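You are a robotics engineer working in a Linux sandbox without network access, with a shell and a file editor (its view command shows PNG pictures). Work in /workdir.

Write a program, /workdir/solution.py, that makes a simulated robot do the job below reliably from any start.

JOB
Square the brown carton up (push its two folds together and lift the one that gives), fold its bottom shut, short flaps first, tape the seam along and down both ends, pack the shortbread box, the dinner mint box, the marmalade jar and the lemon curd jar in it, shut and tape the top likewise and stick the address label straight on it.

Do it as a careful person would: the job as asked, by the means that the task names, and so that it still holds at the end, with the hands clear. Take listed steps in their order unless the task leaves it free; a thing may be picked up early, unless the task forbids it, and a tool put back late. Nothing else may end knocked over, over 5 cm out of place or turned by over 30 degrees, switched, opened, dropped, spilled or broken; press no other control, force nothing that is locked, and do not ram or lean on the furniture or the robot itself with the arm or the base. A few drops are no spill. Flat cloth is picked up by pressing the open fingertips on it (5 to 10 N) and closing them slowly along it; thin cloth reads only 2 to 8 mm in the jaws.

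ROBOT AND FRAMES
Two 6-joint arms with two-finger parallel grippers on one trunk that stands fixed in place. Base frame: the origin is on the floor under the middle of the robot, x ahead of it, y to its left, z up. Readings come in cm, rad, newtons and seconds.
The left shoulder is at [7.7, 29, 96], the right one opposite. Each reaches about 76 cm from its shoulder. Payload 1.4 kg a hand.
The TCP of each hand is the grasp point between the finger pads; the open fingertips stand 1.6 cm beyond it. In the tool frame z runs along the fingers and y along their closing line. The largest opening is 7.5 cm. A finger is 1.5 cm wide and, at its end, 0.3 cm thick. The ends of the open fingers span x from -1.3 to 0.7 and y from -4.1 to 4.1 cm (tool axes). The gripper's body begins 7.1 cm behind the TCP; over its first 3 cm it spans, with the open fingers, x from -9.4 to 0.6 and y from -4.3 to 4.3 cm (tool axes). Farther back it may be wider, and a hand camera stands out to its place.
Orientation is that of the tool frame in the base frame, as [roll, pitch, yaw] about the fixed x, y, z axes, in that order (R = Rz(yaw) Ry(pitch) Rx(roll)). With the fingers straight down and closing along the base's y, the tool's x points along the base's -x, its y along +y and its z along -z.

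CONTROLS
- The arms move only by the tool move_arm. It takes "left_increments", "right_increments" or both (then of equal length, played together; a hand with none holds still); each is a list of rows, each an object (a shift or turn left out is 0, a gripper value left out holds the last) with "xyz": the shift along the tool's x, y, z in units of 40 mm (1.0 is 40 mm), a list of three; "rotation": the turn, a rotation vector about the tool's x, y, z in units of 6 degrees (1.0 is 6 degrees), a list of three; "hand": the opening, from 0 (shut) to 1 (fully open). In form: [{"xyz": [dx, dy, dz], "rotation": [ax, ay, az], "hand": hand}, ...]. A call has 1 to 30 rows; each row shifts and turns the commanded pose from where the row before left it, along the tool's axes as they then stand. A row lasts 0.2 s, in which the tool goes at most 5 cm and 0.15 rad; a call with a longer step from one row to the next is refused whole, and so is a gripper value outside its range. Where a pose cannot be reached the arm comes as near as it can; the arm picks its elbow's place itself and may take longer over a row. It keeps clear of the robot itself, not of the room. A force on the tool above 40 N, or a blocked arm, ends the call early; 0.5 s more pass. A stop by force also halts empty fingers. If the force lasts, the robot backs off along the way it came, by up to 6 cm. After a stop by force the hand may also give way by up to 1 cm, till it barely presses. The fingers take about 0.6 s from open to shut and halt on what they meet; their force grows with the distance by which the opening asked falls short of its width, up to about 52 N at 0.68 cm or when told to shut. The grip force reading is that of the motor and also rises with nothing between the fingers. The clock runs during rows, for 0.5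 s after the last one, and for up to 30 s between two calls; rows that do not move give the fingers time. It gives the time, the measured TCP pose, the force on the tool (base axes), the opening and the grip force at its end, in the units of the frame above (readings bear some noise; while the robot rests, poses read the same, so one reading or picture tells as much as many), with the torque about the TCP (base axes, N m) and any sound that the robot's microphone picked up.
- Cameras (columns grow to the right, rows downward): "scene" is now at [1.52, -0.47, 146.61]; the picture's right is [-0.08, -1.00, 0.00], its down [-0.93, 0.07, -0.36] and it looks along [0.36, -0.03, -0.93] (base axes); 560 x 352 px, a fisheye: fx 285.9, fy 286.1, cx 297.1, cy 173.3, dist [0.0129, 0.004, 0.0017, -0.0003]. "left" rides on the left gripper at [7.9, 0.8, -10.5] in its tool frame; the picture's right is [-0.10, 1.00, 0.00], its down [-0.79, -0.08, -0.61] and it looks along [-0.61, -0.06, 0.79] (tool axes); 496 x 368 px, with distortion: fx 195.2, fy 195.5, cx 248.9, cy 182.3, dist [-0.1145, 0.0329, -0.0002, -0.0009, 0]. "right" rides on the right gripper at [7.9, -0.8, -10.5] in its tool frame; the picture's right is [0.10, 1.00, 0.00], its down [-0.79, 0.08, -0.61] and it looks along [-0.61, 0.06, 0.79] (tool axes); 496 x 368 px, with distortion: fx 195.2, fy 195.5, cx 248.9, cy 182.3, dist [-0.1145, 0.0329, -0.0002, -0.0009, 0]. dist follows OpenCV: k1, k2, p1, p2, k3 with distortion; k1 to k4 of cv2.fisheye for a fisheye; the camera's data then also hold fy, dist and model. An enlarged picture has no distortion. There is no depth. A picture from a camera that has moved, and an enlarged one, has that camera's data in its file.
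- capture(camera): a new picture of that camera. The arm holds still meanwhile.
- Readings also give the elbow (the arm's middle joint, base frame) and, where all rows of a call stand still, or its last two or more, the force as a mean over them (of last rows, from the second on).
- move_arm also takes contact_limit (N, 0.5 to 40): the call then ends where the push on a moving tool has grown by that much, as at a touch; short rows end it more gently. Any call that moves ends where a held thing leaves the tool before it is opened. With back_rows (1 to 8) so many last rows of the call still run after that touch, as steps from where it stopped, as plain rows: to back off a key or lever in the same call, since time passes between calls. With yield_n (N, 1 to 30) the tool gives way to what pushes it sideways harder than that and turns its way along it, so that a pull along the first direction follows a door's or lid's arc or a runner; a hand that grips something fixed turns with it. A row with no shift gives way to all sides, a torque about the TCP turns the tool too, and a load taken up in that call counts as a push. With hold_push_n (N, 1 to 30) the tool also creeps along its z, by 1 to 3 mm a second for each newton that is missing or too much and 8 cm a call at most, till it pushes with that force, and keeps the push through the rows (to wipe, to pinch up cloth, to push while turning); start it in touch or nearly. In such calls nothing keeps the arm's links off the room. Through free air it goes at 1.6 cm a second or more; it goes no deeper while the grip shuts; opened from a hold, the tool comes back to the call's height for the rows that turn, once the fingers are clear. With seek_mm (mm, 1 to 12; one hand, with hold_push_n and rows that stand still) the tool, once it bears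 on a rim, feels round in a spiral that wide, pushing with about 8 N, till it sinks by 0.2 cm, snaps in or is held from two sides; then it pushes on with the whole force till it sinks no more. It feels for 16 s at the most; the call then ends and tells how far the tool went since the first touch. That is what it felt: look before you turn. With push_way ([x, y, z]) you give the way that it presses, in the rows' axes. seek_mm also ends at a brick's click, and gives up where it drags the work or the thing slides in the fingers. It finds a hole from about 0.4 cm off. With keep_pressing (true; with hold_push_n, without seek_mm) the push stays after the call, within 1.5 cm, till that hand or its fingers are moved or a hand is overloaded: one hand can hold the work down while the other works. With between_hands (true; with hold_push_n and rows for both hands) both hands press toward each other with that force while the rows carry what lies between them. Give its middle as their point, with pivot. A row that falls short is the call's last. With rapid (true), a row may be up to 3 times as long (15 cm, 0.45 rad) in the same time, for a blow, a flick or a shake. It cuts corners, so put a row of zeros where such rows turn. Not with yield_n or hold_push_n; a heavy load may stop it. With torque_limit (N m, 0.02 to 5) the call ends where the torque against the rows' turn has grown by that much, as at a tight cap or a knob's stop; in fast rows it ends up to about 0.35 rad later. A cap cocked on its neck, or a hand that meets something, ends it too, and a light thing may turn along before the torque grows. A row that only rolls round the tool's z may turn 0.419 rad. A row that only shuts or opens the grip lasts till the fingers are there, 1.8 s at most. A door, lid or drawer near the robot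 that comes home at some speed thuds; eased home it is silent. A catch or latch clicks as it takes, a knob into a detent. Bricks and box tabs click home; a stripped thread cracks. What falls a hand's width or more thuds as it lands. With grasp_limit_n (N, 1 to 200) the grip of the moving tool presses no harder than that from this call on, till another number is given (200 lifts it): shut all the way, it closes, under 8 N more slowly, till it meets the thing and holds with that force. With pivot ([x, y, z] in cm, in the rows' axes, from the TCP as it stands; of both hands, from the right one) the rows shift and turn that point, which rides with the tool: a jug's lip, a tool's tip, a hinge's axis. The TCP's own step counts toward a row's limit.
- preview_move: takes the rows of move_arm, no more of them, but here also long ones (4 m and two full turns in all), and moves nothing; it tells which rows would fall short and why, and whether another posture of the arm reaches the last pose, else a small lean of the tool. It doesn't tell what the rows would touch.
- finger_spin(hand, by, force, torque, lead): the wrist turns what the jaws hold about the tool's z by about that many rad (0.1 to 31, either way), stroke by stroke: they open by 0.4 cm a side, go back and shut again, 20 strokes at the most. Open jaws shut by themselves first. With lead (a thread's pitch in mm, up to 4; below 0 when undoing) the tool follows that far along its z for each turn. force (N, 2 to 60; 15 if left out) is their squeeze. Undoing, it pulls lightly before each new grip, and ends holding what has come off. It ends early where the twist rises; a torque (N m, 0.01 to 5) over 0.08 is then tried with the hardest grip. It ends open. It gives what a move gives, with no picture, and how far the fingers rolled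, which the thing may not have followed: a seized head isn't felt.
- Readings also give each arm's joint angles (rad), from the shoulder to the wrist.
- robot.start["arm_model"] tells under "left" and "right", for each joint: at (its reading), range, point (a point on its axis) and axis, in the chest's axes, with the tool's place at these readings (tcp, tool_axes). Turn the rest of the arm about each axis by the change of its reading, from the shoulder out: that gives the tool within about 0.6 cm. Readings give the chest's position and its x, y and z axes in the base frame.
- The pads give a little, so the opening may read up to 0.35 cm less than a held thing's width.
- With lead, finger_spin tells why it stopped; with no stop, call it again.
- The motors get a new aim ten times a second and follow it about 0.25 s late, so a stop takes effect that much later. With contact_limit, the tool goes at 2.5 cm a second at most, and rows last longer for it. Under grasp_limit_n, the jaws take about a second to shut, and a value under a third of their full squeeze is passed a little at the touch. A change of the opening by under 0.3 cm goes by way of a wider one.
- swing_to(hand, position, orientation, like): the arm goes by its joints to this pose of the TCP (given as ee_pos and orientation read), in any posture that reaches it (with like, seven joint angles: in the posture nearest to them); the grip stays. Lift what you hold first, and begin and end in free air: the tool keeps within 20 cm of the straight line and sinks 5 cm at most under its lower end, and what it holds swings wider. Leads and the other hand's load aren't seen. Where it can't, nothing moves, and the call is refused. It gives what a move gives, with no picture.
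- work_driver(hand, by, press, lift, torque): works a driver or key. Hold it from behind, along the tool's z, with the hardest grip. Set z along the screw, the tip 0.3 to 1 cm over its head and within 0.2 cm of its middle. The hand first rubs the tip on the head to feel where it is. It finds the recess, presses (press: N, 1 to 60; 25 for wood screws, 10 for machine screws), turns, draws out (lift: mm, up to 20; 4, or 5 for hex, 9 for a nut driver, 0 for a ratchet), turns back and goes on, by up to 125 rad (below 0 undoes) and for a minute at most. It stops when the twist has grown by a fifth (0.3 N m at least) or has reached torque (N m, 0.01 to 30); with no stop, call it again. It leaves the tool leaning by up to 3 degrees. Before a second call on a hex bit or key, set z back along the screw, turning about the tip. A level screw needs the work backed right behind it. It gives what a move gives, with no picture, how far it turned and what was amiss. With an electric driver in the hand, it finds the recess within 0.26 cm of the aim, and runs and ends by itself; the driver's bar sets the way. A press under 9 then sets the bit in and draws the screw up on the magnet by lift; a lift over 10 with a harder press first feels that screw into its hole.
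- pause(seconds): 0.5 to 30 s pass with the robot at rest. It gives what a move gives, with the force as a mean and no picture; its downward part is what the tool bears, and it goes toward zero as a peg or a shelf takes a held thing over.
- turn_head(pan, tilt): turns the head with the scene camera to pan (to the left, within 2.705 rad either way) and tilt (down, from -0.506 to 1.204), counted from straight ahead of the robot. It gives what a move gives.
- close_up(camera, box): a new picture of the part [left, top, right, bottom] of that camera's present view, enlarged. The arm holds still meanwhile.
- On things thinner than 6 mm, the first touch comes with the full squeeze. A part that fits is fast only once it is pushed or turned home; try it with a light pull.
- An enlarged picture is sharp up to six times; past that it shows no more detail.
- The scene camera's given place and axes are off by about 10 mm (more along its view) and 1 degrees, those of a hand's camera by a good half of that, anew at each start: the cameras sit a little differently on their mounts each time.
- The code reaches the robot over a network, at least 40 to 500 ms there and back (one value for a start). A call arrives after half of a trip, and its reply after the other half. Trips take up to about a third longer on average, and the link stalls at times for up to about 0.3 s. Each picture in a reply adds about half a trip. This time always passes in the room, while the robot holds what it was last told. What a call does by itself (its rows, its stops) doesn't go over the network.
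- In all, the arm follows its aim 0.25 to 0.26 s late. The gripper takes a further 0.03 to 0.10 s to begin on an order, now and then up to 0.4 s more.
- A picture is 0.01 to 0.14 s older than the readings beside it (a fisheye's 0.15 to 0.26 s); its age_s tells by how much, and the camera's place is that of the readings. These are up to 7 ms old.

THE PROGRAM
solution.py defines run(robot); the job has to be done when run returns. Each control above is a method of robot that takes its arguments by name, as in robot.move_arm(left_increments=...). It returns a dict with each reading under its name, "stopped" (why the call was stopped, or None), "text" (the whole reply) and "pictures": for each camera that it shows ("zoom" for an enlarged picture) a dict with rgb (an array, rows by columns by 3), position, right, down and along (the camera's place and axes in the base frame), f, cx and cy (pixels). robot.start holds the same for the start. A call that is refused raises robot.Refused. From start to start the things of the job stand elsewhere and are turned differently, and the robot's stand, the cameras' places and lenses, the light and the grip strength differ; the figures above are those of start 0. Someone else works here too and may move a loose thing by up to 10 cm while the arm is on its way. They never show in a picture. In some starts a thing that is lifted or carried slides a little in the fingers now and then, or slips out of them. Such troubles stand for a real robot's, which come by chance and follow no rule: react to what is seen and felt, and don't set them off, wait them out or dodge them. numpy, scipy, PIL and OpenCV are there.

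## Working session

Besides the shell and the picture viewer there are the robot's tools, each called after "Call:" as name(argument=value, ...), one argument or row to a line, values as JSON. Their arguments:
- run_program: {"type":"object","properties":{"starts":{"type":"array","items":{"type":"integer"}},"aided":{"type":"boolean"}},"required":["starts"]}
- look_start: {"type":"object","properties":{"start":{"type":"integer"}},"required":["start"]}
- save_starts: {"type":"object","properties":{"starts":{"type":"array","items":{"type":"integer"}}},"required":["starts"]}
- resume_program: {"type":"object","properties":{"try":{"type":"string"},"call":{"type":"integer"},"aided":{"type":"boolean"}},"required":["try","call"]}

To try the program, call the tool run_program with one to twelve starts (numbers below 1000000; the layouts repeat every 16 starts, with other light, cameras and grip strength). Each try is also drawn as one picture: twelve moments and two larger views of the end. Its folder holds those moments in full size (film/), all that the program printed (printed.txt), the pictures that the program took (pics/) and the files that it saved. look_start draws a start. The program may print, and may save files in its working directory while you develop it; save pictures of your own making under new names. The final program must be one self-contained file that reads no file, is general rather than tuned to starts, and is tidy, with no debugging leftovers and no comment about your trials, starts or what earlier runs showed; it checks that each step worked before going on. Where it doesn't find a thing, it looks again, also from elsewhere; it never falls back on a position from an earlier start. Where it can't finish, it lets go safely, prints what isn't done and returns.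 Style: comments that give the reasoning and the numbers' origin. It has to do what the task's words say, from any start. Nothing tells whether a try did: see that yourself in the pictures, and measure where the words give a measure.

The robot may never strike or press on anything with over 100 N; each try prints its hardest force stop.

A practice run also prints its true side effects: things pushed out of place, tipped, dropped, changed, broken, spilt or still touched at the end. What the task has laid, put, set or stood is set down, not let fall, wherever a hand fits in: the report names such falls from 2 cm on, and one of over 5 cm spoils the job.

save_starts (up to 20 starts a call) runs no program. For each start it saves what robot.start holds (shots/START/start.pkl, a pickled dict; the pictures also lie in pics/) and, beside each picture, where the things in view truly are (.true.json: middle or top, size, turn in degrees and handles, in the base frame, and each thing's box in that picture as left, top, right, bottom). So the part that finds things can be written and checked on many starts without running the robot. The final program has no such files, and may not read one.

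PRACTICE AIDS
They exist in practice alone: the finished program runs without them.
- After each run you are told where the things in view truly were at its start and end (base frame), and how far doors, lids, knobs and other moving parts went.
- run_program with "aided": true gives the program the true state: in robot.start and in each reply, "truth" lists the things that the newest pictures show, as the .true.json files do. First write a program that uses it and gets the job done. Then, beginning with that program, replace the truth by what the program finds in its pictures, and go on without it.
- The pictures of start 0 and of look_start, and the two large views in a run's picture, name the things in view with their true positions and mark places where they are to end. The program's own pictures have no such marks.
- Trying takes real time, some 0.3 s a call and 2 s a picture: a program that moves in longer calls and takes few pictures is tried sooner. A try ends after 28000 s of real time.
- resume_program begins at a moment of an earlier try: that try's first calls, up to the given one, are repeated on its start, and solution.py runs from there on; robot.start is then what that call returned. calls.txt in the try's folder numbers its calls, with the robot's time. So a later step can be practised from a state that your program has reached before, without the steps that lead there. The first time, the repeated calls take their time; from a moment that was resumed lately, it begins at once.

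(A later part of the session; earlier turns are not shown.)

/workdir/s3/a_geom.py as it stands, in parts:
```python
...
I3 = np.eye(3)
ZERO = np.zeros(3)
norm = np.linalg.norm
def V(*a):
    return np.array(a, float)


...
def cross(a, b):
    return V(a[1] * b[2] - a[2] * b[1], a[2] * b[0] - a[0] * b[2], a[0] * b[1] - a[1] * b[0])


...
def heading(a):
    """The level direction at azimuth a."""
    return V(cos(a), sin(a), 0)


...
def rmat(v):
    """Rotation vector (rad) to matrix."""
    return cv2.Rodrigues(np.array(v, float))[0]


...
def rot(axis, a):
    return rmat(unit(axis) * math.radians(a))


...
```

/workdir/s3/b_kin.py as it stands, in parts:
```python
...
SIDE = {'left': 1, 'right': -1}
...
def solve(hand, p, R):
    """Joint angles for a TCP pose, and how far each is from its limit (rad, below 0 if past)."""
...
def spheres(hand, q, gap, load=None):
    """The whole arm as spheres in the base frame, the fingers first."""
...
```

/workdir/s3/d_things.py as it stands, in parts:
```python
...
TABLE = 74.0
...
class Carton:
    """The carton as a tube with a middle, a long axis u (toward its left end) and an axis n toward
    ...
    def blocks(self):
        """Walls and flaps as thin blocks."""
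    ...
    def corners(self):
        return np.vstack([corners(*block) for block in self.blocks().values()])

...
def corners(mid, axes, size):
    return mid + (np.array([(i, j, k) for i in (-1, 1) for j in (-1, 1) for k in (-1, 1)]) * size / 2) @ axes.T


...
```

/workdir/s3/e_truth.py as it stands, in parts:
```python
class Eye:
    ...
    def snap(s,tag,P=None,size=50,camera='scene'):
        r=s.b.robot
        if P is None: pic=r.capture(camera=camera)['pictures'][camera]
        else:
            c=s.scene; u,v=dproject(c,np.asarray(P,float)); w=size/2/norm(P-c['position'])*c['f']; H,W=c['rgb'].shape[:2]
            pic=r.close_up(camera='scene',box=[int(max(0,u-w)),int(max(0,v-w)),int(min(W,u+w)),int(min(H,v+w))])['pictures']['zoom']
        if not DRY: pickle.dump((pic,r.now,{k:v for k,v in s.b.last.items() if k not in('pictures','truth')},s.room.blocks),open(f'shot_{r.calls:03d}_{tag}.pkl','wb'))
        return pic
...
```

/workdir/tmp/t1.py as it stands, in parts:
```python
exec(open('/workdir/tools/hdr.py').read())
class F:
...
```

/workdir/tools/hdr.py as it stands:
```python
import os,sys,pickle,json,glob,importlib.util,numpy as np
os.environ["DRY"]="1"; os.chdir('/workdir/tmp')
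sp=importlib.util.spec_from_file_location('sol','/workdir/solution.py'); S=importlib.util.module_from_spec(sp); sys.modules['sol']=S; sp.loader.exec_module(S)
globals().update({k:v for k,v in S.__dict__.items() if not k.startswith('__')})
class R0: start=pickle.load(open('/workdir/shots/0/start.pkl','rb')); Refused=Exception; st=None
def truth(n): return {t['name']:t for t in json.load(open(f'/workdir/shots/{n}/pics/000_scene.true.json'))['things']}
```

View /workdir/tmp/s.png

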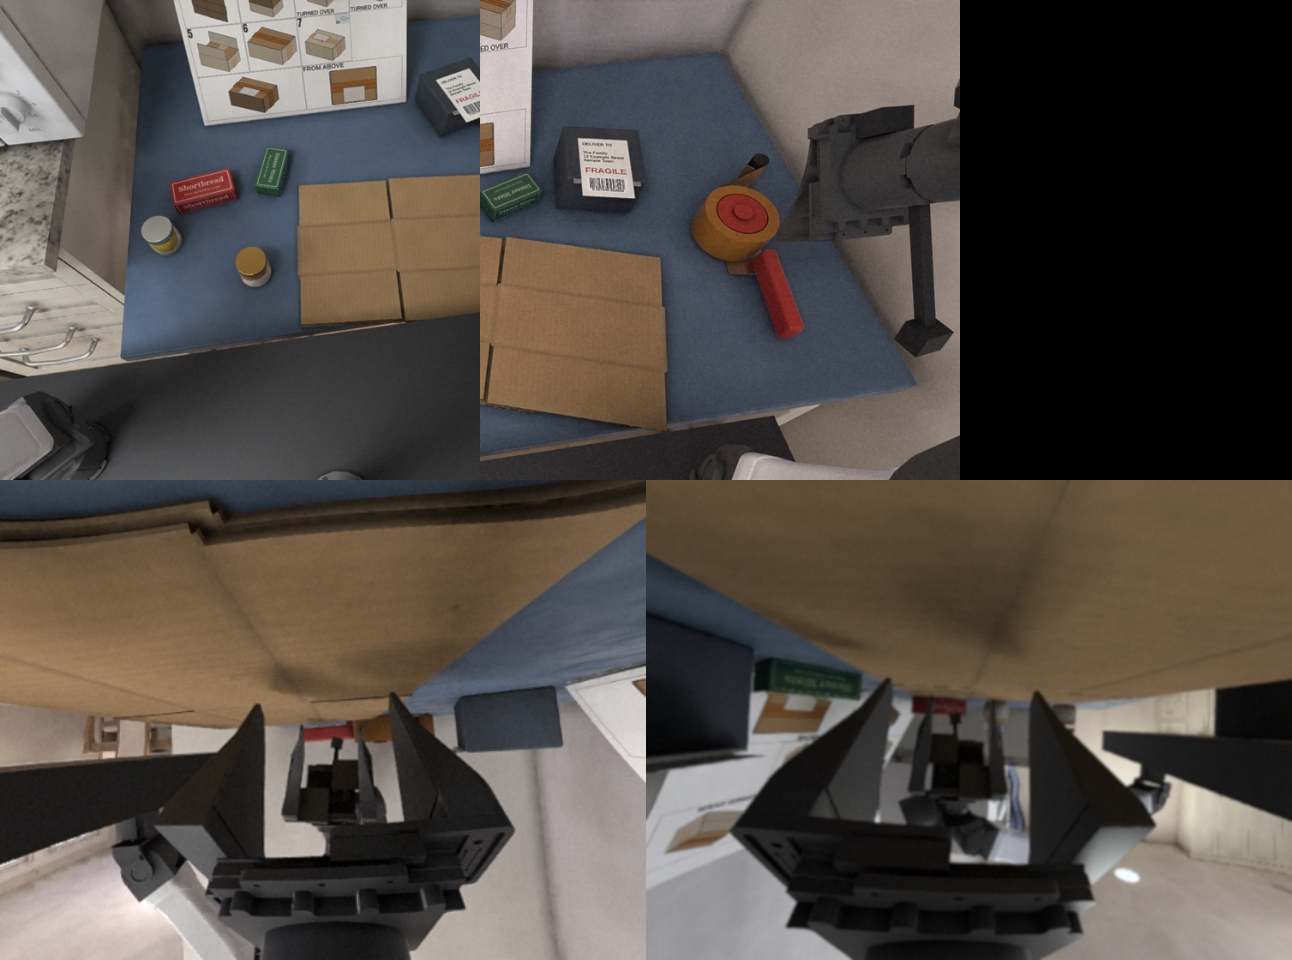

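```bash
cd /workdir; cat > s3/e_1see.py <<'E'


# ---------------------------------------------------------------- seeing
# Everything is found in one way: a model of the thing is laid over the picture and moved till
# its outline lies on the edges of its colour.

# Colours go by a = ln(red / green), b = ln(green / blue) and brightness v, with the robot's own
# dark grey as (0, 0, 1). The table has a, b = (-0.18, -0.16), card (0.22, 0.37), the tape roll
# (0.5, 0.86), the gold lid (0.26, 0.7), the red things (0.85 or more, 0.1) and mints (-0.4, 0.3).
COLOURS = {
    'blue': lambda a, b, v: (a + b < -0.16) & (b < 0.02),
    'card': lambda a, b, v: (a + b > 0.33) & (b > 0.18) & (a < b + 0.15),
    'gold': lambda a, b, v: (b > 0.5) & (a > 0.08) & (a < 0.42),
    'roll': lambda a, b, v: (a + b > 0.98) & (b > 0.5),
    'red': lambda a, b, v: (a - b > 0.3) & (a > 0.35),
    'green': lambda a, b, v: (b - a > 0.3) & (a < -0.12) & (b > 0.05),
    'white': lambda a, b, v: (abs(a + b - 0.08) < 0.2) & (abs(a - b) < 0.2) & (v > 1.7),
    'black': lambda a, b, v: (abs(a + b) < 0.17) & (v < 1.45),
    'other': lambda a, b, v: (a + b > -0.16) | (b > 0.02),
}


class Shot:
    """A picture, with its camera's place put right by `fix` (a turn and a shift in the camera's axes)."""

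    def __init__(self, pic, fix=(I3, ZERO)):
        self.pic, axes = pic, np.column_stack([pic['right'], pic['down'], pic['along']])
        self.at, self.axes = pic['position'] + axes @ fix[1], axes @ fix[0]
        self.f = pic['f']
        self.rgb = cv2.GaussianBlur(np.float32(pic['rgb']), (0, 0), 0.8 if 'dist' in pic else 1.3)
        self.masks = {}

    def balance(self, grey):
        self.grey, log = grey, np.log((self.rgb + 2) / (grey + 2))
        self.abv = (log[..., 0] - log[..., 1], log[..., 1] - log[..., 2], self.rgb.mean(2) / grey.mean())
        return self

    def mask(self, colour):
        if colour not in self.masks:
            self.masks[colour] = cv2.GaussianBlur(np.float32(COLOURS[colour](*self.abv)), (0, 0), 0.7)
        return self.masks[colour]

    def flat(self, points):
        d = (points - self.at) @ self.axes
        return d[..., :2] / np.maximum(d[..., 2:], 0.5)

    def pixels(self, points):
        pic, xy = self.pic, self.flat(points)
        r = norm(xy, axis=-1, keepdims=True) + 1e-9
        if pic.get('model') == 'fisheye':
            t = np.arctan(r)
            xy = xy * t / r * np.polyval(np.r_[pic['dist'][::-1], 1], t * t)
        elif 'dist' in pic:
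            xy = xy * np.polyval(np.r_[pic['dist'][1::-1], 1], np.minimum(r * r, 3))
        return xy * (self.f, pic.get('fy', self.f)) + (pic['cx'], pic['cy'])

    def inside(self, uv, margin=3):
        return np.all((uv > margin) & (uv < V(*self.rgb.shape[1::-1]) - 1 - margin), axis=-1)

    def read(self, image, uv):
        uv = np.float32(uv if uv.ndim == 3 else uv[None])
        return cv2.remap(image, uv, None, cv2.INTER_LINEAR)

    def share(self, colour, points):
        """How much of these points has a colour."""
        return float(self.read(self.mask(colour), self.pixels(points)).mean())

    def hidden(self, points, balls=None, blocks=()):
        """Which points lie behind spheres or blocks."""
        rays = points - self.at
        far = norm(rays, axis=1, keepdims=True)
        rays, covered = rays / far, np.zeros(len(points), bool)
        if balls is not None:
            d = balls[:, :3] - self.at
            along = rays @ d.T
            covered |= np.any((along > 0) & (along < far + balls[:, 3])
                              & (np.sum(d * d, 1) - along ** 2 < balls[:, 3] ** 2), axis=1)
        for mid, axes, size in blocks:
            t = (np.array([-size, size])[:, None] / 2 + (mid - self.at) @ axes) / (rays @ axes + 1e-9)
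            enter, leave = t.min(0).max(1), t.max(0).min(1)
            covered |= (enter < leave) & (enter > 0) & (enter < far[:, 0] - 0.5)
        return covered


class Outline:
    """Points along the outline of a model: a list of convex pieces, each (colour, corners)."""

    def __init__(self, shot, pieces, cover):
        self.shot, all_corners = shot, np.vstack([p for _, p in pieces])
        step, first, rows = max(4.0, np.ptp(shot.pixels(all_corners), axis=0).max().clip(0, 600) / 60), 0, []
        for k, (colour, p) in enumerate(pieces):
            hull = cv2.convexHull(np.float32(shot.flat(p)), returnPoints=False).ravel()
            ring = np.r_[hull, hull[0]]
            run = np.r_[0, np.cumsum(norm(np.diff(shot.pixels(p[ring]), axis=0), axis=1).clip(1e-6, 900))]
            for s in np.interp(np.arange(step / 2, run[-1], step), run, np.arange(len(ring))):
                rows.append((first + ring[int(s)], first + ring[int(s) + 1], s % 1, k))
            first += len(p)
        i, j, self.t, piece = np.array(rows).reshape(-1, 4).T
        self.i, self.j, self.colour = i.astype(int), j.astype(int), np.array([c for c, _ in pieces])[piece.astype(int)]
        points = self.points(pieces)
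        self.uv = shot.pixels(points)
        ahead = shot.pixels(points + 0.01 * (all_corners[self.j] - all_corners[self.i])) - self.uv
        self.normal = ahead[:, ::-1] * (1, -1) / (norm(ahead, axis=1, keepdims=True) + 1e-9)
        self.scale = ((points - shot.at) @ shot.axes[:, 2] if 'dist' not in shot.pic
                      else norm(points - shot.at, axis=1)) / shot.f  # cm per pixel
        # Where pieces of one colour overlap there is no edge to see.
        keep = shot.inside(self.uv) & ~cover(points)
        for colour in set(self.colour):
            mine, drawn = [p for c, p in pieces if c == colour], np.zeros(shot.rgb.shape[:2], np.uint8)
            if len(mine) > 1:
                for p in mine:
                    cv2.fillConvexPoly(drawn, cv2.convexHull(np.int32(shot.pixels(p).clip(-3e3, 3e3).round())), 1)
                for out in (2.5, 6):
                    keep &= (self.colour != colour) | (shot.read(drawn, self.uv + self.normal * out)[0] == 0)
        for name in ('i', 'j', 't', 'colour', 'uv', 'normal', 'scale'):
            setattr(self, name, getattr(self, name)[keep])

    def points(self, pieces):
        p = np.vstack([p for _, p in pieces])
        return p[self.i] + (p[self.j] - p[self.i]) * self.t[:, None]

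    def edges(self, reach):
        """How far out (cm) each point's colour ends, within `reach`; nan where it does not."""
        shot, n = self.shot, int(np.clip(reach / self.scale.mean(), 2, 60)) + 3
        steps = np.arange(-n, n + 1.0)
        uv = self.uv[:, None] + self.normal[:, None] * steps[:, None]
        rgb, mine = shot.read(shot.rgb, uv), np.zeros(uv.shape[:2])
        for colour in set(self.colour):
            mine[self.colour == colour] = shot.read(shot.mask(colour), uv)[self.colour == colour]
        slope = norm(rgb[:, 2:] - rgb[:, :-2], axis=2)[:, 2:-2]
        ends = mine[:, :-6] * (1 - mine[:, 6:]) * shot.inside(uv[:, 3:-3])
        k = np.argmax(ends * np.sqrt(slope) * (1 - 0.4 * abs(steps[3:-3]) / n), axis=1).clip(1, 2 * n - 7)
        row = np.arange(len(k))
        before, peak, after = (slope[row, k + d] for d in (-1, 0, 1))
        fine = np.clip((after - before) / (2 * np.maximum(2 * peak - before - after, 1e-3)), -0.7, 0.7)
        return np.where(ends[row, k] > 0.4, (steps[3:-3][k] + fine) * self.scale, np.nan)


def fit(shot, model, spread, cover, reaches=(1.8, 1.0, 0.5, 0.4)):
    """The numbers v, each near zero within its spread, that lay model(v) best on the picture; the
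    share of its visible outline that then lies on an edge; and that outline's length in cm."""
    v = np.zeros(len(spread))
    for reach in reaches + (None,):
        rim = Outline(shot, model(v), cover)
        if len(rim.t) < 8:
            return v, 0.0, 0.0
        off = rim.edges(reach or 0.5)
        found = ~np.isnan(off)
        length = np.sum(np.minimum(norm(np.diff(rim.uv, axis=0), axis=1), 10) * rim.scale[1:])
        if reach is None:
            return v, np.mean(np.abs(np.nan_to_num(off, nan=9)) < 0.3), length

        def misfit(v):
            d = (np.sum((shot.pixels(rim.points(model(v))) - rim.uv) * rim.normal, 1) * rim.scale - off)[found]
            # Stray edges count for little; the whole outline counts as 30 readings, good to 0.1 cm.
            return np.r_[np.sign(d) * np.sqrt(np.log1p((4 * d / reach) ** 2) * 30 / len(off)) * reach / 0.4, v / spread]

        v = least_squares(misfit, v, x_scale=spread, max_nfev=8, xtol=1e-3).x


def scan(shot, pieces, middle, far, turns, cover, step=1.0):
    """The shift (within `far`) and turn about `middle` that best lay a model's outline on the picture."""
    rim = Outline(shot, pieces, cover)
    if len(rim.t) < 8:
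        return ZERO, 0.0
    some = slice(None, None, len(rim.t) // 90 + 1)
    points, colours = rim.points(pieces)[some] - middle, rim.colour[some]
    out = rim.normal[some] @ shot.axes[:, :2].T * step * 0.7
    grid = np.arange(-far, far + 0.01, step)
    shifts, best = np.array([(x, y, 0) for x in grid for y in grid if math.hypot(x, y) <= far + step / 2]), (-1,)
    for turn in turns:
        inner, outer = (shot.pixels((points + s * out) @ rot(Z, turn).T + middle + shifts[:, None]) for s in (-1, 1))
        score = sum((shot.read(shot.mask(c), inner) * (1 - shot.read(shot.mask(c), outer)))[:, colours == c].sum(1)
                    for c in set(colours)) / len(points) - 0.002 * norm(shifts, axis=1) - 0.0003 * abs(turn)
        if score.max() > best[0]:
            best = (score.max(), shifts[score.argmax()], turn)
    return best[1:]


def ring(middle, radius, *heights):
    return np.array([middle + heading(a) * radius + Z * z for z in heights for a in range(0, 360, 10)])


def placed(pieces, origin, R):
    return [(colour, origin + p @ R.T) for colour, p in pieces]
E
cat > tools/vis.py <<'E'
exec(open('/workdir/tools/hdr.py').read())
exec(open('/workdir/s3/e_1see.py').read()) if 'Shot' not in globals() else None
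def load(run,tag,k=0): return pickle.load(open(sorted(glob.glob(f'/workdir/runs/{run}/shot_*_{tag}.pkl'))[k],'rb'))
def draw(shot,pieces,cover=lambda p:np.zeros(len(p),bool),size=None,text=''):
    im=np.ascontiguousarray(shot.pic['rgb'][...,::-1]); im=np.uint8(np.clip(im*1.4,0,255)); r=Outline(shot,pieces,cover); s=(size or im.shape[1])/im.shape[1]; im=cv2.resize(im,None,fx=s,fy=s,interpolation=cv2.INTER_AREA if s<1 else cv2.INTER_CUBIC)
    if len(r.t):
        for uv,o in zip(r.uv,r.edges(.5)): cv2.circle(im,tuple(np.int32((uv+.5)*s)),1,(0,255,0) if abs(o)<.3 else (255,0,255),-1)
    cv2.putText(im,text,(3,14),0,.45,(0,255,255),1); return im
def sheet(ims,cols):
    h=max(i.shape[0] for i in ims); w=max(i.shape[1] for i in ims); ims=[np.pad(i,((0,h-i.shape[0]),(0,w-i.shape[1]),(0,0))) for i in ims]; ims+=[ims[0]*0]*(-len(ims)%cols)
    cv2.imwrite('/workdir/tmp/s.png',np.vstack([np.hstack(ims[k:k+cols]) for k in range(0,len(ims),cols)]))
none=lambda p:np.zeros(len(p),bool)
E
cat > tmp/m.py <<'E'
exec(open('/workdir/tools/vis.py').read())
ims=[]; np.set_printoptions(precision=2)
def rect(x0,x1,y0,y1,z): return np.array([(x,y,z) for x in(x0,x1) for y in (y0,y1)],float)
for s in range(8):
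    p,T,rd,bl=load(f'042_start{s}','all'); sh=Shot(p); sh.balance(np.median(sh.read(sh.rgb,sh.pixels(np.array([(x,y,89.) for x in (7,9,11,13) for y in range(-18,19,3)])))[0],0))
    o=bl['table'][0]-V(60,-9,69); w=T['brown carton inside']; n=-heading(w['yaw']+90); u=cross(n,Z); c=Carton(V(*w['top'][:2],TABLE+.6)-4.5*n-8.5*u,u,n,2.)
    t=T['address label']; lab=corners(V(*t['centre']),rot(Z,t['yaw']),V(7.6,11.4,0))
    balls=np.vstack([spheres(h,solve(h,V(*rd[h+'_ee_pos']),(lambda r,p,y:rmat(y*Z)@rmat(p*Y)@rmat(r*X))(*rd[h+'_orientation']))[0],0) for h in SIDE]+[[(6,30*k,93,6) for k in(1,-1)],[(-4,0,90,6)]])+(0,0,0,1.5)
    cover=lambda P: sh.hidden(P,balls,[(V(4.5,0,84),I3,V(25,87,10))])&(P[:,2]<85)|sh.hidden(P,balls)
    def model(v):
        P=[('black',rect(-7.5+v[6],16.5+v[7],-43+v[8],43+v[9],89)),('blue',rect(30+v[10],90+v[11],-60+v[12],42+v[13],74)+o),('card',c.corners()),('white',lab)]
        return [(k,(q-sh.at)@rmat(v[3:6]).T+sh.at+v[:3]) for k,q in P]
    v,q,L=fit(sh,model,V(1,1,1.5,.02,.02,.02,2,2,2,2,2,2,2,2),cover,(4,4,2.5,1.5,1,.6,.5))
    print(s,o[:2],v[:3],np.degrees(v[3:6]),v[6:10],v[10:],round(q,2))
    if s in(1,3,5,6): ims.append(draw(sh,model(v),cover,780))
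sheet(ims,2)
E
python3 tmp/m.py
```

```text
Traceback (most recent call last):
  File "/workdir/tmp/m.py", line 6, in <module>
    o=bl['table'][0]-V(60,-9,69); w=T['brown carton inside']; n=-heading(w['yaw']+90); u=cross(n,Z); c=Carton(V(*w['top'][:2],TABLE+.6)-4.5*n-8.5*u,u,n,2.)
      ~~^^^^^^^^^
KeyError: 'table'
```

View /workdir/tmp/s.png

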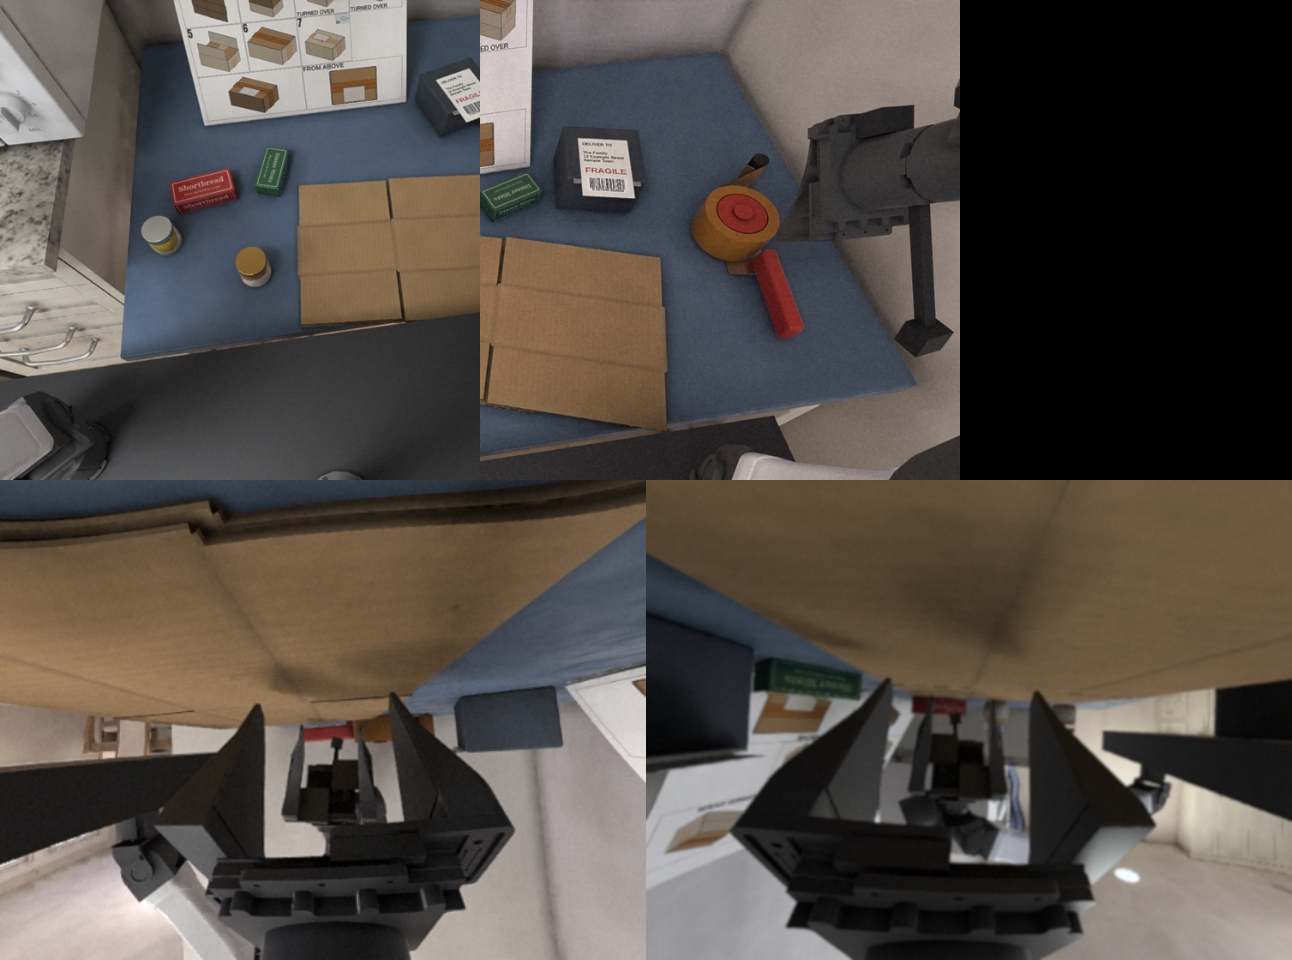

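```bash
cd /workdir && wc -l s3/*.py && cat s3/e_1see.py && cat tools/vis.py && cat tmp/m.py
```

```text
   85 s3/a_geom.py
  185 s3/b_kin.py
  170 s3/c_motion.py
  117 s3/d_things.py
   56 s3/dev.py
  185 s3/e_1see.py
   64 s3/e_truth.py
  369 s3/f_job.py
   71 s3/g_1flaps.py
  186 s3/g_2tape.py
  183 s3/g_3pack.py
   71 s3/g_4label.py
    7 s3/run.py
 1749 total


# ---------------------------------------------------------------- seeing
# Everything is found in one way: a model of the thing is laid over the picture and moved till
# its outline lies on the edges of its colour.

# Colours go by a = ln(red / green), b = ln(green / blue) and brightness v, with the robot's own
# dark grey as (0, 0, 1). The table has a, b = (-0.18, -0.16), card (0.22, 0.37), the tape roll
# (0.5, 0.86), the gold lid (0.26, 0.7), the red things (0.85 or more, 0.1) and mints (-0.4, 0.3).
COLOURS = {
    'blue': lambda a, b, v: (a + b < -0.16) & (b < 0.02),
    'card': lambda a, b, v: (a + b > 0.33) & (b > 0.18) & (a < b + 0.15),
    'gold': lambda a, b, v: (b > 0.5) & (a > 0.08) & (a < 0.42),
    'roll': lambda a, b, v: (a + b > 0.98) & (b > 0.5),
    'red': lambda a, b, v: (a - b > 0.3) & (a > 0.35),
    'green': lambda a, b, v: (b - a > 0.3) & (a < -0.12) & (b > 0.05),
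    'white': lambda a, b, v: (abs(a + b - 0.08) < 0.2) & (abs(a - b) < 0.2) & (v > 1.7),
    'black': lambda a, b, v: (abs(a + b) < 0.17) & (v < 1.45),
    'other': lambda a, b, v: (a + b > -0.16) | (b > 0.02),
}


class Shot:
    """A picture, with its camera's place put right by `fix` (a turn and a shift in the camera's axes)."""

    def __init__(self, pic, fix=(I3, ZERO)):
        self.pic, axes = pic, np.column_stack([pic['right'], pic['down'], pic['along']])
        self.at, self.axes = pic['position'] + axes @ fix[1], axes @ fix[0]
        self.f = pic['f']
        self.rgb = cv2.GaussianBlur(np.float32(pic['rgb']), (0, 0), 0.8 if 'dist' in pic else 1.3)
        self.masks = {}

    def balance(self, grey):
        self.grey, log = grey, np.log((self.rgb + 2) / (grey + 2))
        self.abv = (log[..., 0] - log[..., 1], log[..., 1] - log[..., 2], self.rgb.mean(2) / grey.mean())
        return self

    def mask(self, colour):
        if colour not in self.masks:
            self.masks[colour] = cv2.GaussianBlur(np.float32(COLOURS[colour](*self.abv)), (0, 0), 0.7)
        return self.masks[colour]

    def flat(self, points):
        d = (points - self.at) @ self.axes
        return d[..., :2] / np.maximum(d[..., 2:], 0.5)

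    def pixels(self, points):
        pic, xy = self.pic, self.flat(points)
        r = norm(xy, axis=-1, keepdims=True) + 1e-9
        if pic.get('model') == 'fisheye':
            t = np.arctan(r)
            xy = xy * t / r * np.polyval(np.r_[pic['dist'][::-1], 1], t * t)
        elif 'dist' in pic:
            xy = xy * np.polyval(np.r_[pic['dist'][1::-1], 1], np.minimum(r * r, 3))
        return xy * (self.f, pic.get('fy', self.f)) + (pic['cx'], pic['cy'])

    def inside(self, uv, margin=3):
        return np.all((uv > margin) & (uv < V(*self.rgb.shape[1::-1]) - 1 - margin), axis=-1)

    def read(self, image, uv):
        uv = np.float32(uv if uv.ndim == 3 else uv[None])
        return cv2.remap(image, uv, None, cv2.INTER_LINEAR)

    def share(self, colour, points):
        """How much of these points has a colour."""
        return float(self.read(self.mask(colour), self.pixels(points)).mean())

    def hidden(self, points, balls=None, blocks=()):
        """Which points lie behind spheres or blocks."""
        rays = points - self.at
        far = norm(rays, axis=1, keepdims=True)
        rays, covered = rays / far, np.zeros(len(points), bool)
        if balls is not None:
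            d = balls[:, :3] - self.at
            along = rays @ d.T
            covered |= np.any((along > 0) & (along < far + balls[:, 3])
                              & (np.sum(d * d, 1) - along ** 2 < balls[:, 3] ** 2), axis=1)
        for mid, axes, size in blocks:
            t = (np.array([-size, size])[:, None] / 2 + (mid - self.at) @ axes) / (rays @ axes + 1e-9)
            enter, leave = t.min(0).max(1), t.max(0).min(1)
            covered |= (enter < leave) & (enter > 0) & (enter < far[:, 0] - 0.5)
        return covered


class Outline:
    """Points along the outline of a model: a list of convex pieces, each (colour, corners)."""

    def __init__(self, shot, pieces, cover):
        self.shot, all_corners = shot, np.vstack([p for _, p in pieces])
        step, first, rows = max(4.0, np.ptp(shot.pixels(all_corners), axis=0).max().clip(0, 600) / 60), 0, []
        for k, (colour, p) in enumerate(pieces):
            hull = cv2.convexHull(np.float32(shot.flat(p)), returnPoints=False).ravel()
            ring = np.r_[hull, hull[0]]
            run = np.r_[0, np.cumsum(norm(np.diff(shot.pixels(p[ring]), axis=0), axis=1).clip(1e-6, 900))]
            for s in np.interp(np.arange(step / 2, run[-1], step), run, np.arange(len(ring))):
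                rows.append((first + ring[int(s)], first + ring[int(s) + 1], s % 1, k))
            first += len(p)
        i, j, self.t, piece = np.array(rows).reshape(-1, 4).T
        self.i, self.j, self.colour = i.astype(int), j.astype(int), np.array([c for c, _ in pieces])[piece.astype(int)]
        points = self.points(pieces)
        self.uv = shot.pixels(points)
        ahead = shot.pixels(points + 0.01 * (all_corners[self.j] - all_corners[self.i])) - self.uv
        self.normal = ahead[:, ::-1] * (1, -1) / (norm(ahead, axis=1, keepdims=True) + 1e-9)
        self.scale = ((points - shot.at) @ shot.axes[:, 2] if 'dist' not in shot.pic
                      else norm(points - shot.at, axis=1)) / shot.f  # cm per pixel
        # Where pieces of one colour overlap there is no edge to see.
        keep = shot.inside(self.uv) & ~cover(points)
        for colour in set(self.colour):
            mine, drawn = [p for c, p in pieces if c == colour], np.zeros(shot.rgb.shape[:2], np.uint8)
            if len(mine) > 1:
                for p in mine:
                    cv2.fillConvexPoly(drawn, cv2.convexHull(np.int32(shot.pixels(p).clip(-3e3, 3e3).round())), 1)
                for out in (2.5, 6):
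                    keep &= (self.colour != colour) | (shot.read(drawn, self.uv + self.normal * out)[0] == 0)
        for name in ('i', 'j', 't', 'colour', 'uv', 'normal', 'scale'):
            setattr(self, name, getattr(self, name)[keep])

    def points(self, pieces):
        p = np.vstack([p for _, p in pieces])
        return p[self.i] + (p[self.j] - p[self.i]) * self.t[:, None]

    def edges(self, reach):
        """How far out (cm) each point's colour ends, within `reach`; nan where it does not."""
        shot, n = self.shot, int(np.clip(reach / self.scale.mean(), 2, 60)) + 3
        steps = np.arange(-n, n + 1.0)
        uv = self.uv[:, None] + self.normal[:, None] * steps[:, None]
        rgb, mine = shot.read(shot.rgb, uv), np.zeros(uv.shape[:2])
        for colour in set(self.colour):
            mine[self.colour == colour] = shot.read(shot.mask(colour), uv)[self.colour == colour]
        slope = norm(rgb[:, 2:] - rgb[:, :-2], axis=2)[:, 2:-2]
        ends = mine[:, :-6] * (1 - mine[:, 6:]) * shot.inside(uv[:, 3:-3])
        k = np.argmax(ends * np.sqrt(slope) * (1 - 0.4 * abs(steps[3:-3]) / n), axis=1).clip(1, 2 * n - 7)
        row = np.arange(len(k))
        before, peak, after = (slope[row, k + d] for d in (-1, 0, 1))
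        fine = np.clip((after - before) / (2 * np.maximum(2 * peak - before - after, 1e-3)), -0.7, 0.7)
        return np.where(ends[row, k] > 0.4, (steps[3:-3][k] + fine) * self.scale, np.nan)


def fit(shot, model, spread, cover, reaches=(1.8, 1.0, 0.5, 0.4)):
    """The numbers v, each near zero within its spread, that lay model(v) best on the picture; the
    share of its visible outline that then lies on an edge; and that outline's length in cm."""
    v = np.zeros(len(spread))
    for reach in reaches + (None,):
        rim = Outline(shot, model(v), cover)
        if len(rim.t) < 8:
            return v, 0.0, 0.0
        off = rim.edges(reach or 0.5)
        found = ~np.isnan(off)
        length = np.sum(np.minimum(norm(np.diff(rim.uv, axis=0), axis=1), 10) * rim.scale[1:])
        if reach is None:
            return v, np.mean(np.abs(np.nan_to_num(off, nan=9)) < 0.3), length

        def misfit(v):
            d = (np.sum((shot.pixels(rim.points(model(v))) - rim.uv) * rim.normal, 1) * rim.scale - off)[found]
            # Stray edges count for little; the whole outline counts as 30 readings, good to 0.1 cm.
            return np.r_[np.sign(d) * np.sqrt(np.log1p((4 * d / reach) ** 2) * 30 / len(off)) * reach / 0.4, v / spread]

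        v = least_squares(misfit, v, x_scale=spread, max_nfev=8, xtol=1e-3).x


def scan(shot, pieces, middle, far, turns, cover, step=1.0):
    """The shift (within `far`) and turn about `middle` that best lay a model's outline on the picture."""
    rim = Outline(shot, pieces, cover)
    if len(rim.t) < 8:
        return ZERO, 0.0
    some = slice(None, None, len(rim.t) // 90 + 1)
    points, colours = rim.points(pieces)[some] - middle, rim.colour[some]
    out = rim.normal[some] @ shot.axes[:, :2].T * step * 0.7
    grid = np.arange(-far, far + 0.01, step)
    shifts, best = np.array([(x, y, 0) for x in grid for y in grid if math.hypot(x, y) <= far + step / 2]), (-1,)
    for turn in turns:
        inner, outer = (shot.pixels((points + s * out) @ rot(Z, turn).T + middle + shifts[:, None]) for s in (-1, 1))
        score = sum((shot.read(shot.mask(c), inner) * (1 - shot.read(shot.mask(c), outer)))[:, colours == c].sum(1)
                    for c in set(colours)) / len(points) - 0.002 * norm(shifts, axis=1) - 0.0003 * abs(turn)
        if score.max() > best[0]:
            best = (score.max(), shifts[score.argmax()], turn)
    return best[1:]


def ring(middle, radius, *heights):
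    return np.array([middle + heading(a) * radius + Z * z for z in heights for a in range(0, 360, 10)])


def placed(pieces, origin, R):
    return [(colour, origin + p @ R.T) for colour, p in pieces]
exec(open('/workdir/tools/hdr.py').read())
exec(open('/workdir/s3/e_1see.py').read()) if 'Shot' not in globals() else None
def load(run,tag,k=0): return pickle.load(open(sorted(glob.glob(f'/workdir/runs/{run}/shot_*_{tag}.pkl'))[k],'rb'))
def draw(shot,pieces,cover=lambda p:np.zeros(len(p),bool),size=None,text=''):
    im=np.ascontiguousarray(shot.pic['rgb'][...,::-1]); im=np.uint8(np.clip(im*1.4,0,255)); r=Outline(shot,pieces,cover); s=(size or im.shape[1])/im.shape[1]; im=cv2.resize(im,None,fx=s,fy=s,interpolation=cv2.INTER_AREA if s<1 else cv2.INTER_CUBIC)
    if len(r.t):
        for uv,o in zip(r.uv,r.edges(.5)): cv2.circle(im,tuple(np.int32((uv+.5)*s)),1,(0,255,0) if abs(o)<.3 else (255,0,255),-1)
    cv2.putText(im,text,(3,14),0,.45,(0,255,255),1); return im
def sheet(ims,cols):
    h=max(i.shape[0] for i in ims); w=max(i.shape[1] for i in ims); ims=[np.pad(i,((0,h-i.shape[0]),(0,w-i.shape[1]),(0,0))) for i in ims]; ims+=[ims[0]*0]*(-len(ims)%cols)
    cv2.imwrite('/workdir/tmp/s.png',np.vstack([np.hstack(ims[k:k+cols]) for k in range(0,len(ims),cols)]))
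none=lambda p:np.zeros(len(p),bool)
exec(open('/workdir/tools/vis.py').read())
ims=[]; np.set_printoptions(precision=2)
def rect(x0,x1,y0,y1,z): return np.array([(x,y,z) for x in(x0,x1) for y in (y0,y1)],float)
for s in range(8):
    p,T,rd,bl=load(f'042_start{s}','all'); sh=Shot(p); sh.balance(np.median(sh.read(sh.rgb,sh.pixels(np.array([(x,y,89.) for x in (7,9,11,13) for y in range(-18,19,3)])))[0],0))
    o=bl['table'][0]-V(60,-9,69); w=T['brown carton inside']; n=-heading(w['yaw']+90); u=cross(n,Z); c=Carton(V(*w['top'][:2],TABLE+.6)-4.5*n-8.5*u,u,n,2.)
    t=T['address label']; lab=corners(V(*t['centre']),rot(Z,t['yaw']),V(7.6,11.4,0))
    balls=np.vstack([spheres(h,solve(h,V(*rd[h+'_ee_pos']),(lambda r,p,y:rmat(y*Z)@rmat(p*Y)@rmat(r*X))(*rd[h+'_orientation']))[0],0) for h in SIDE]+[[(6,30*k,93,6) for k in(1,-1)],[(-4,0,90,6)]])+(0,0,0,1.5)
    cover=lambda P: sh.hidden(P,balls,[(V(4.5,0,84),I3,V(25,87,10))])&(P[:,2]<85)|sh.hidden(P,balls)
    def model(v):
        P=[('black',rect(-7.5+v[6],16.5+v[7],-43+v[8],43+v[9],89)),('blue',rect(30+v[10],90+v[11],-60+v[12],42+v[13],74)+o),('card',c.corners()),('white',lab)]
        return [(k,(q-sh.at)@rmat(v[3:6]).T+sh.at+v[:3]) for k,q in P]
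    v,q,L=fit(sh,model,V(1,1,1.5,.02,.02,.02,2,2,2,2,2,2,2,2),cover,(4,4,2.5,1.5,1,.6,.5))
    print(s,o[:2],v[:3],np.degrees(v[3:6]),v[6:10],v[10:],round(q,2))
    if s in(1,3,5,6): ims.append(draw(sh,model(v),cover,780))
sheet(ims,2)
```

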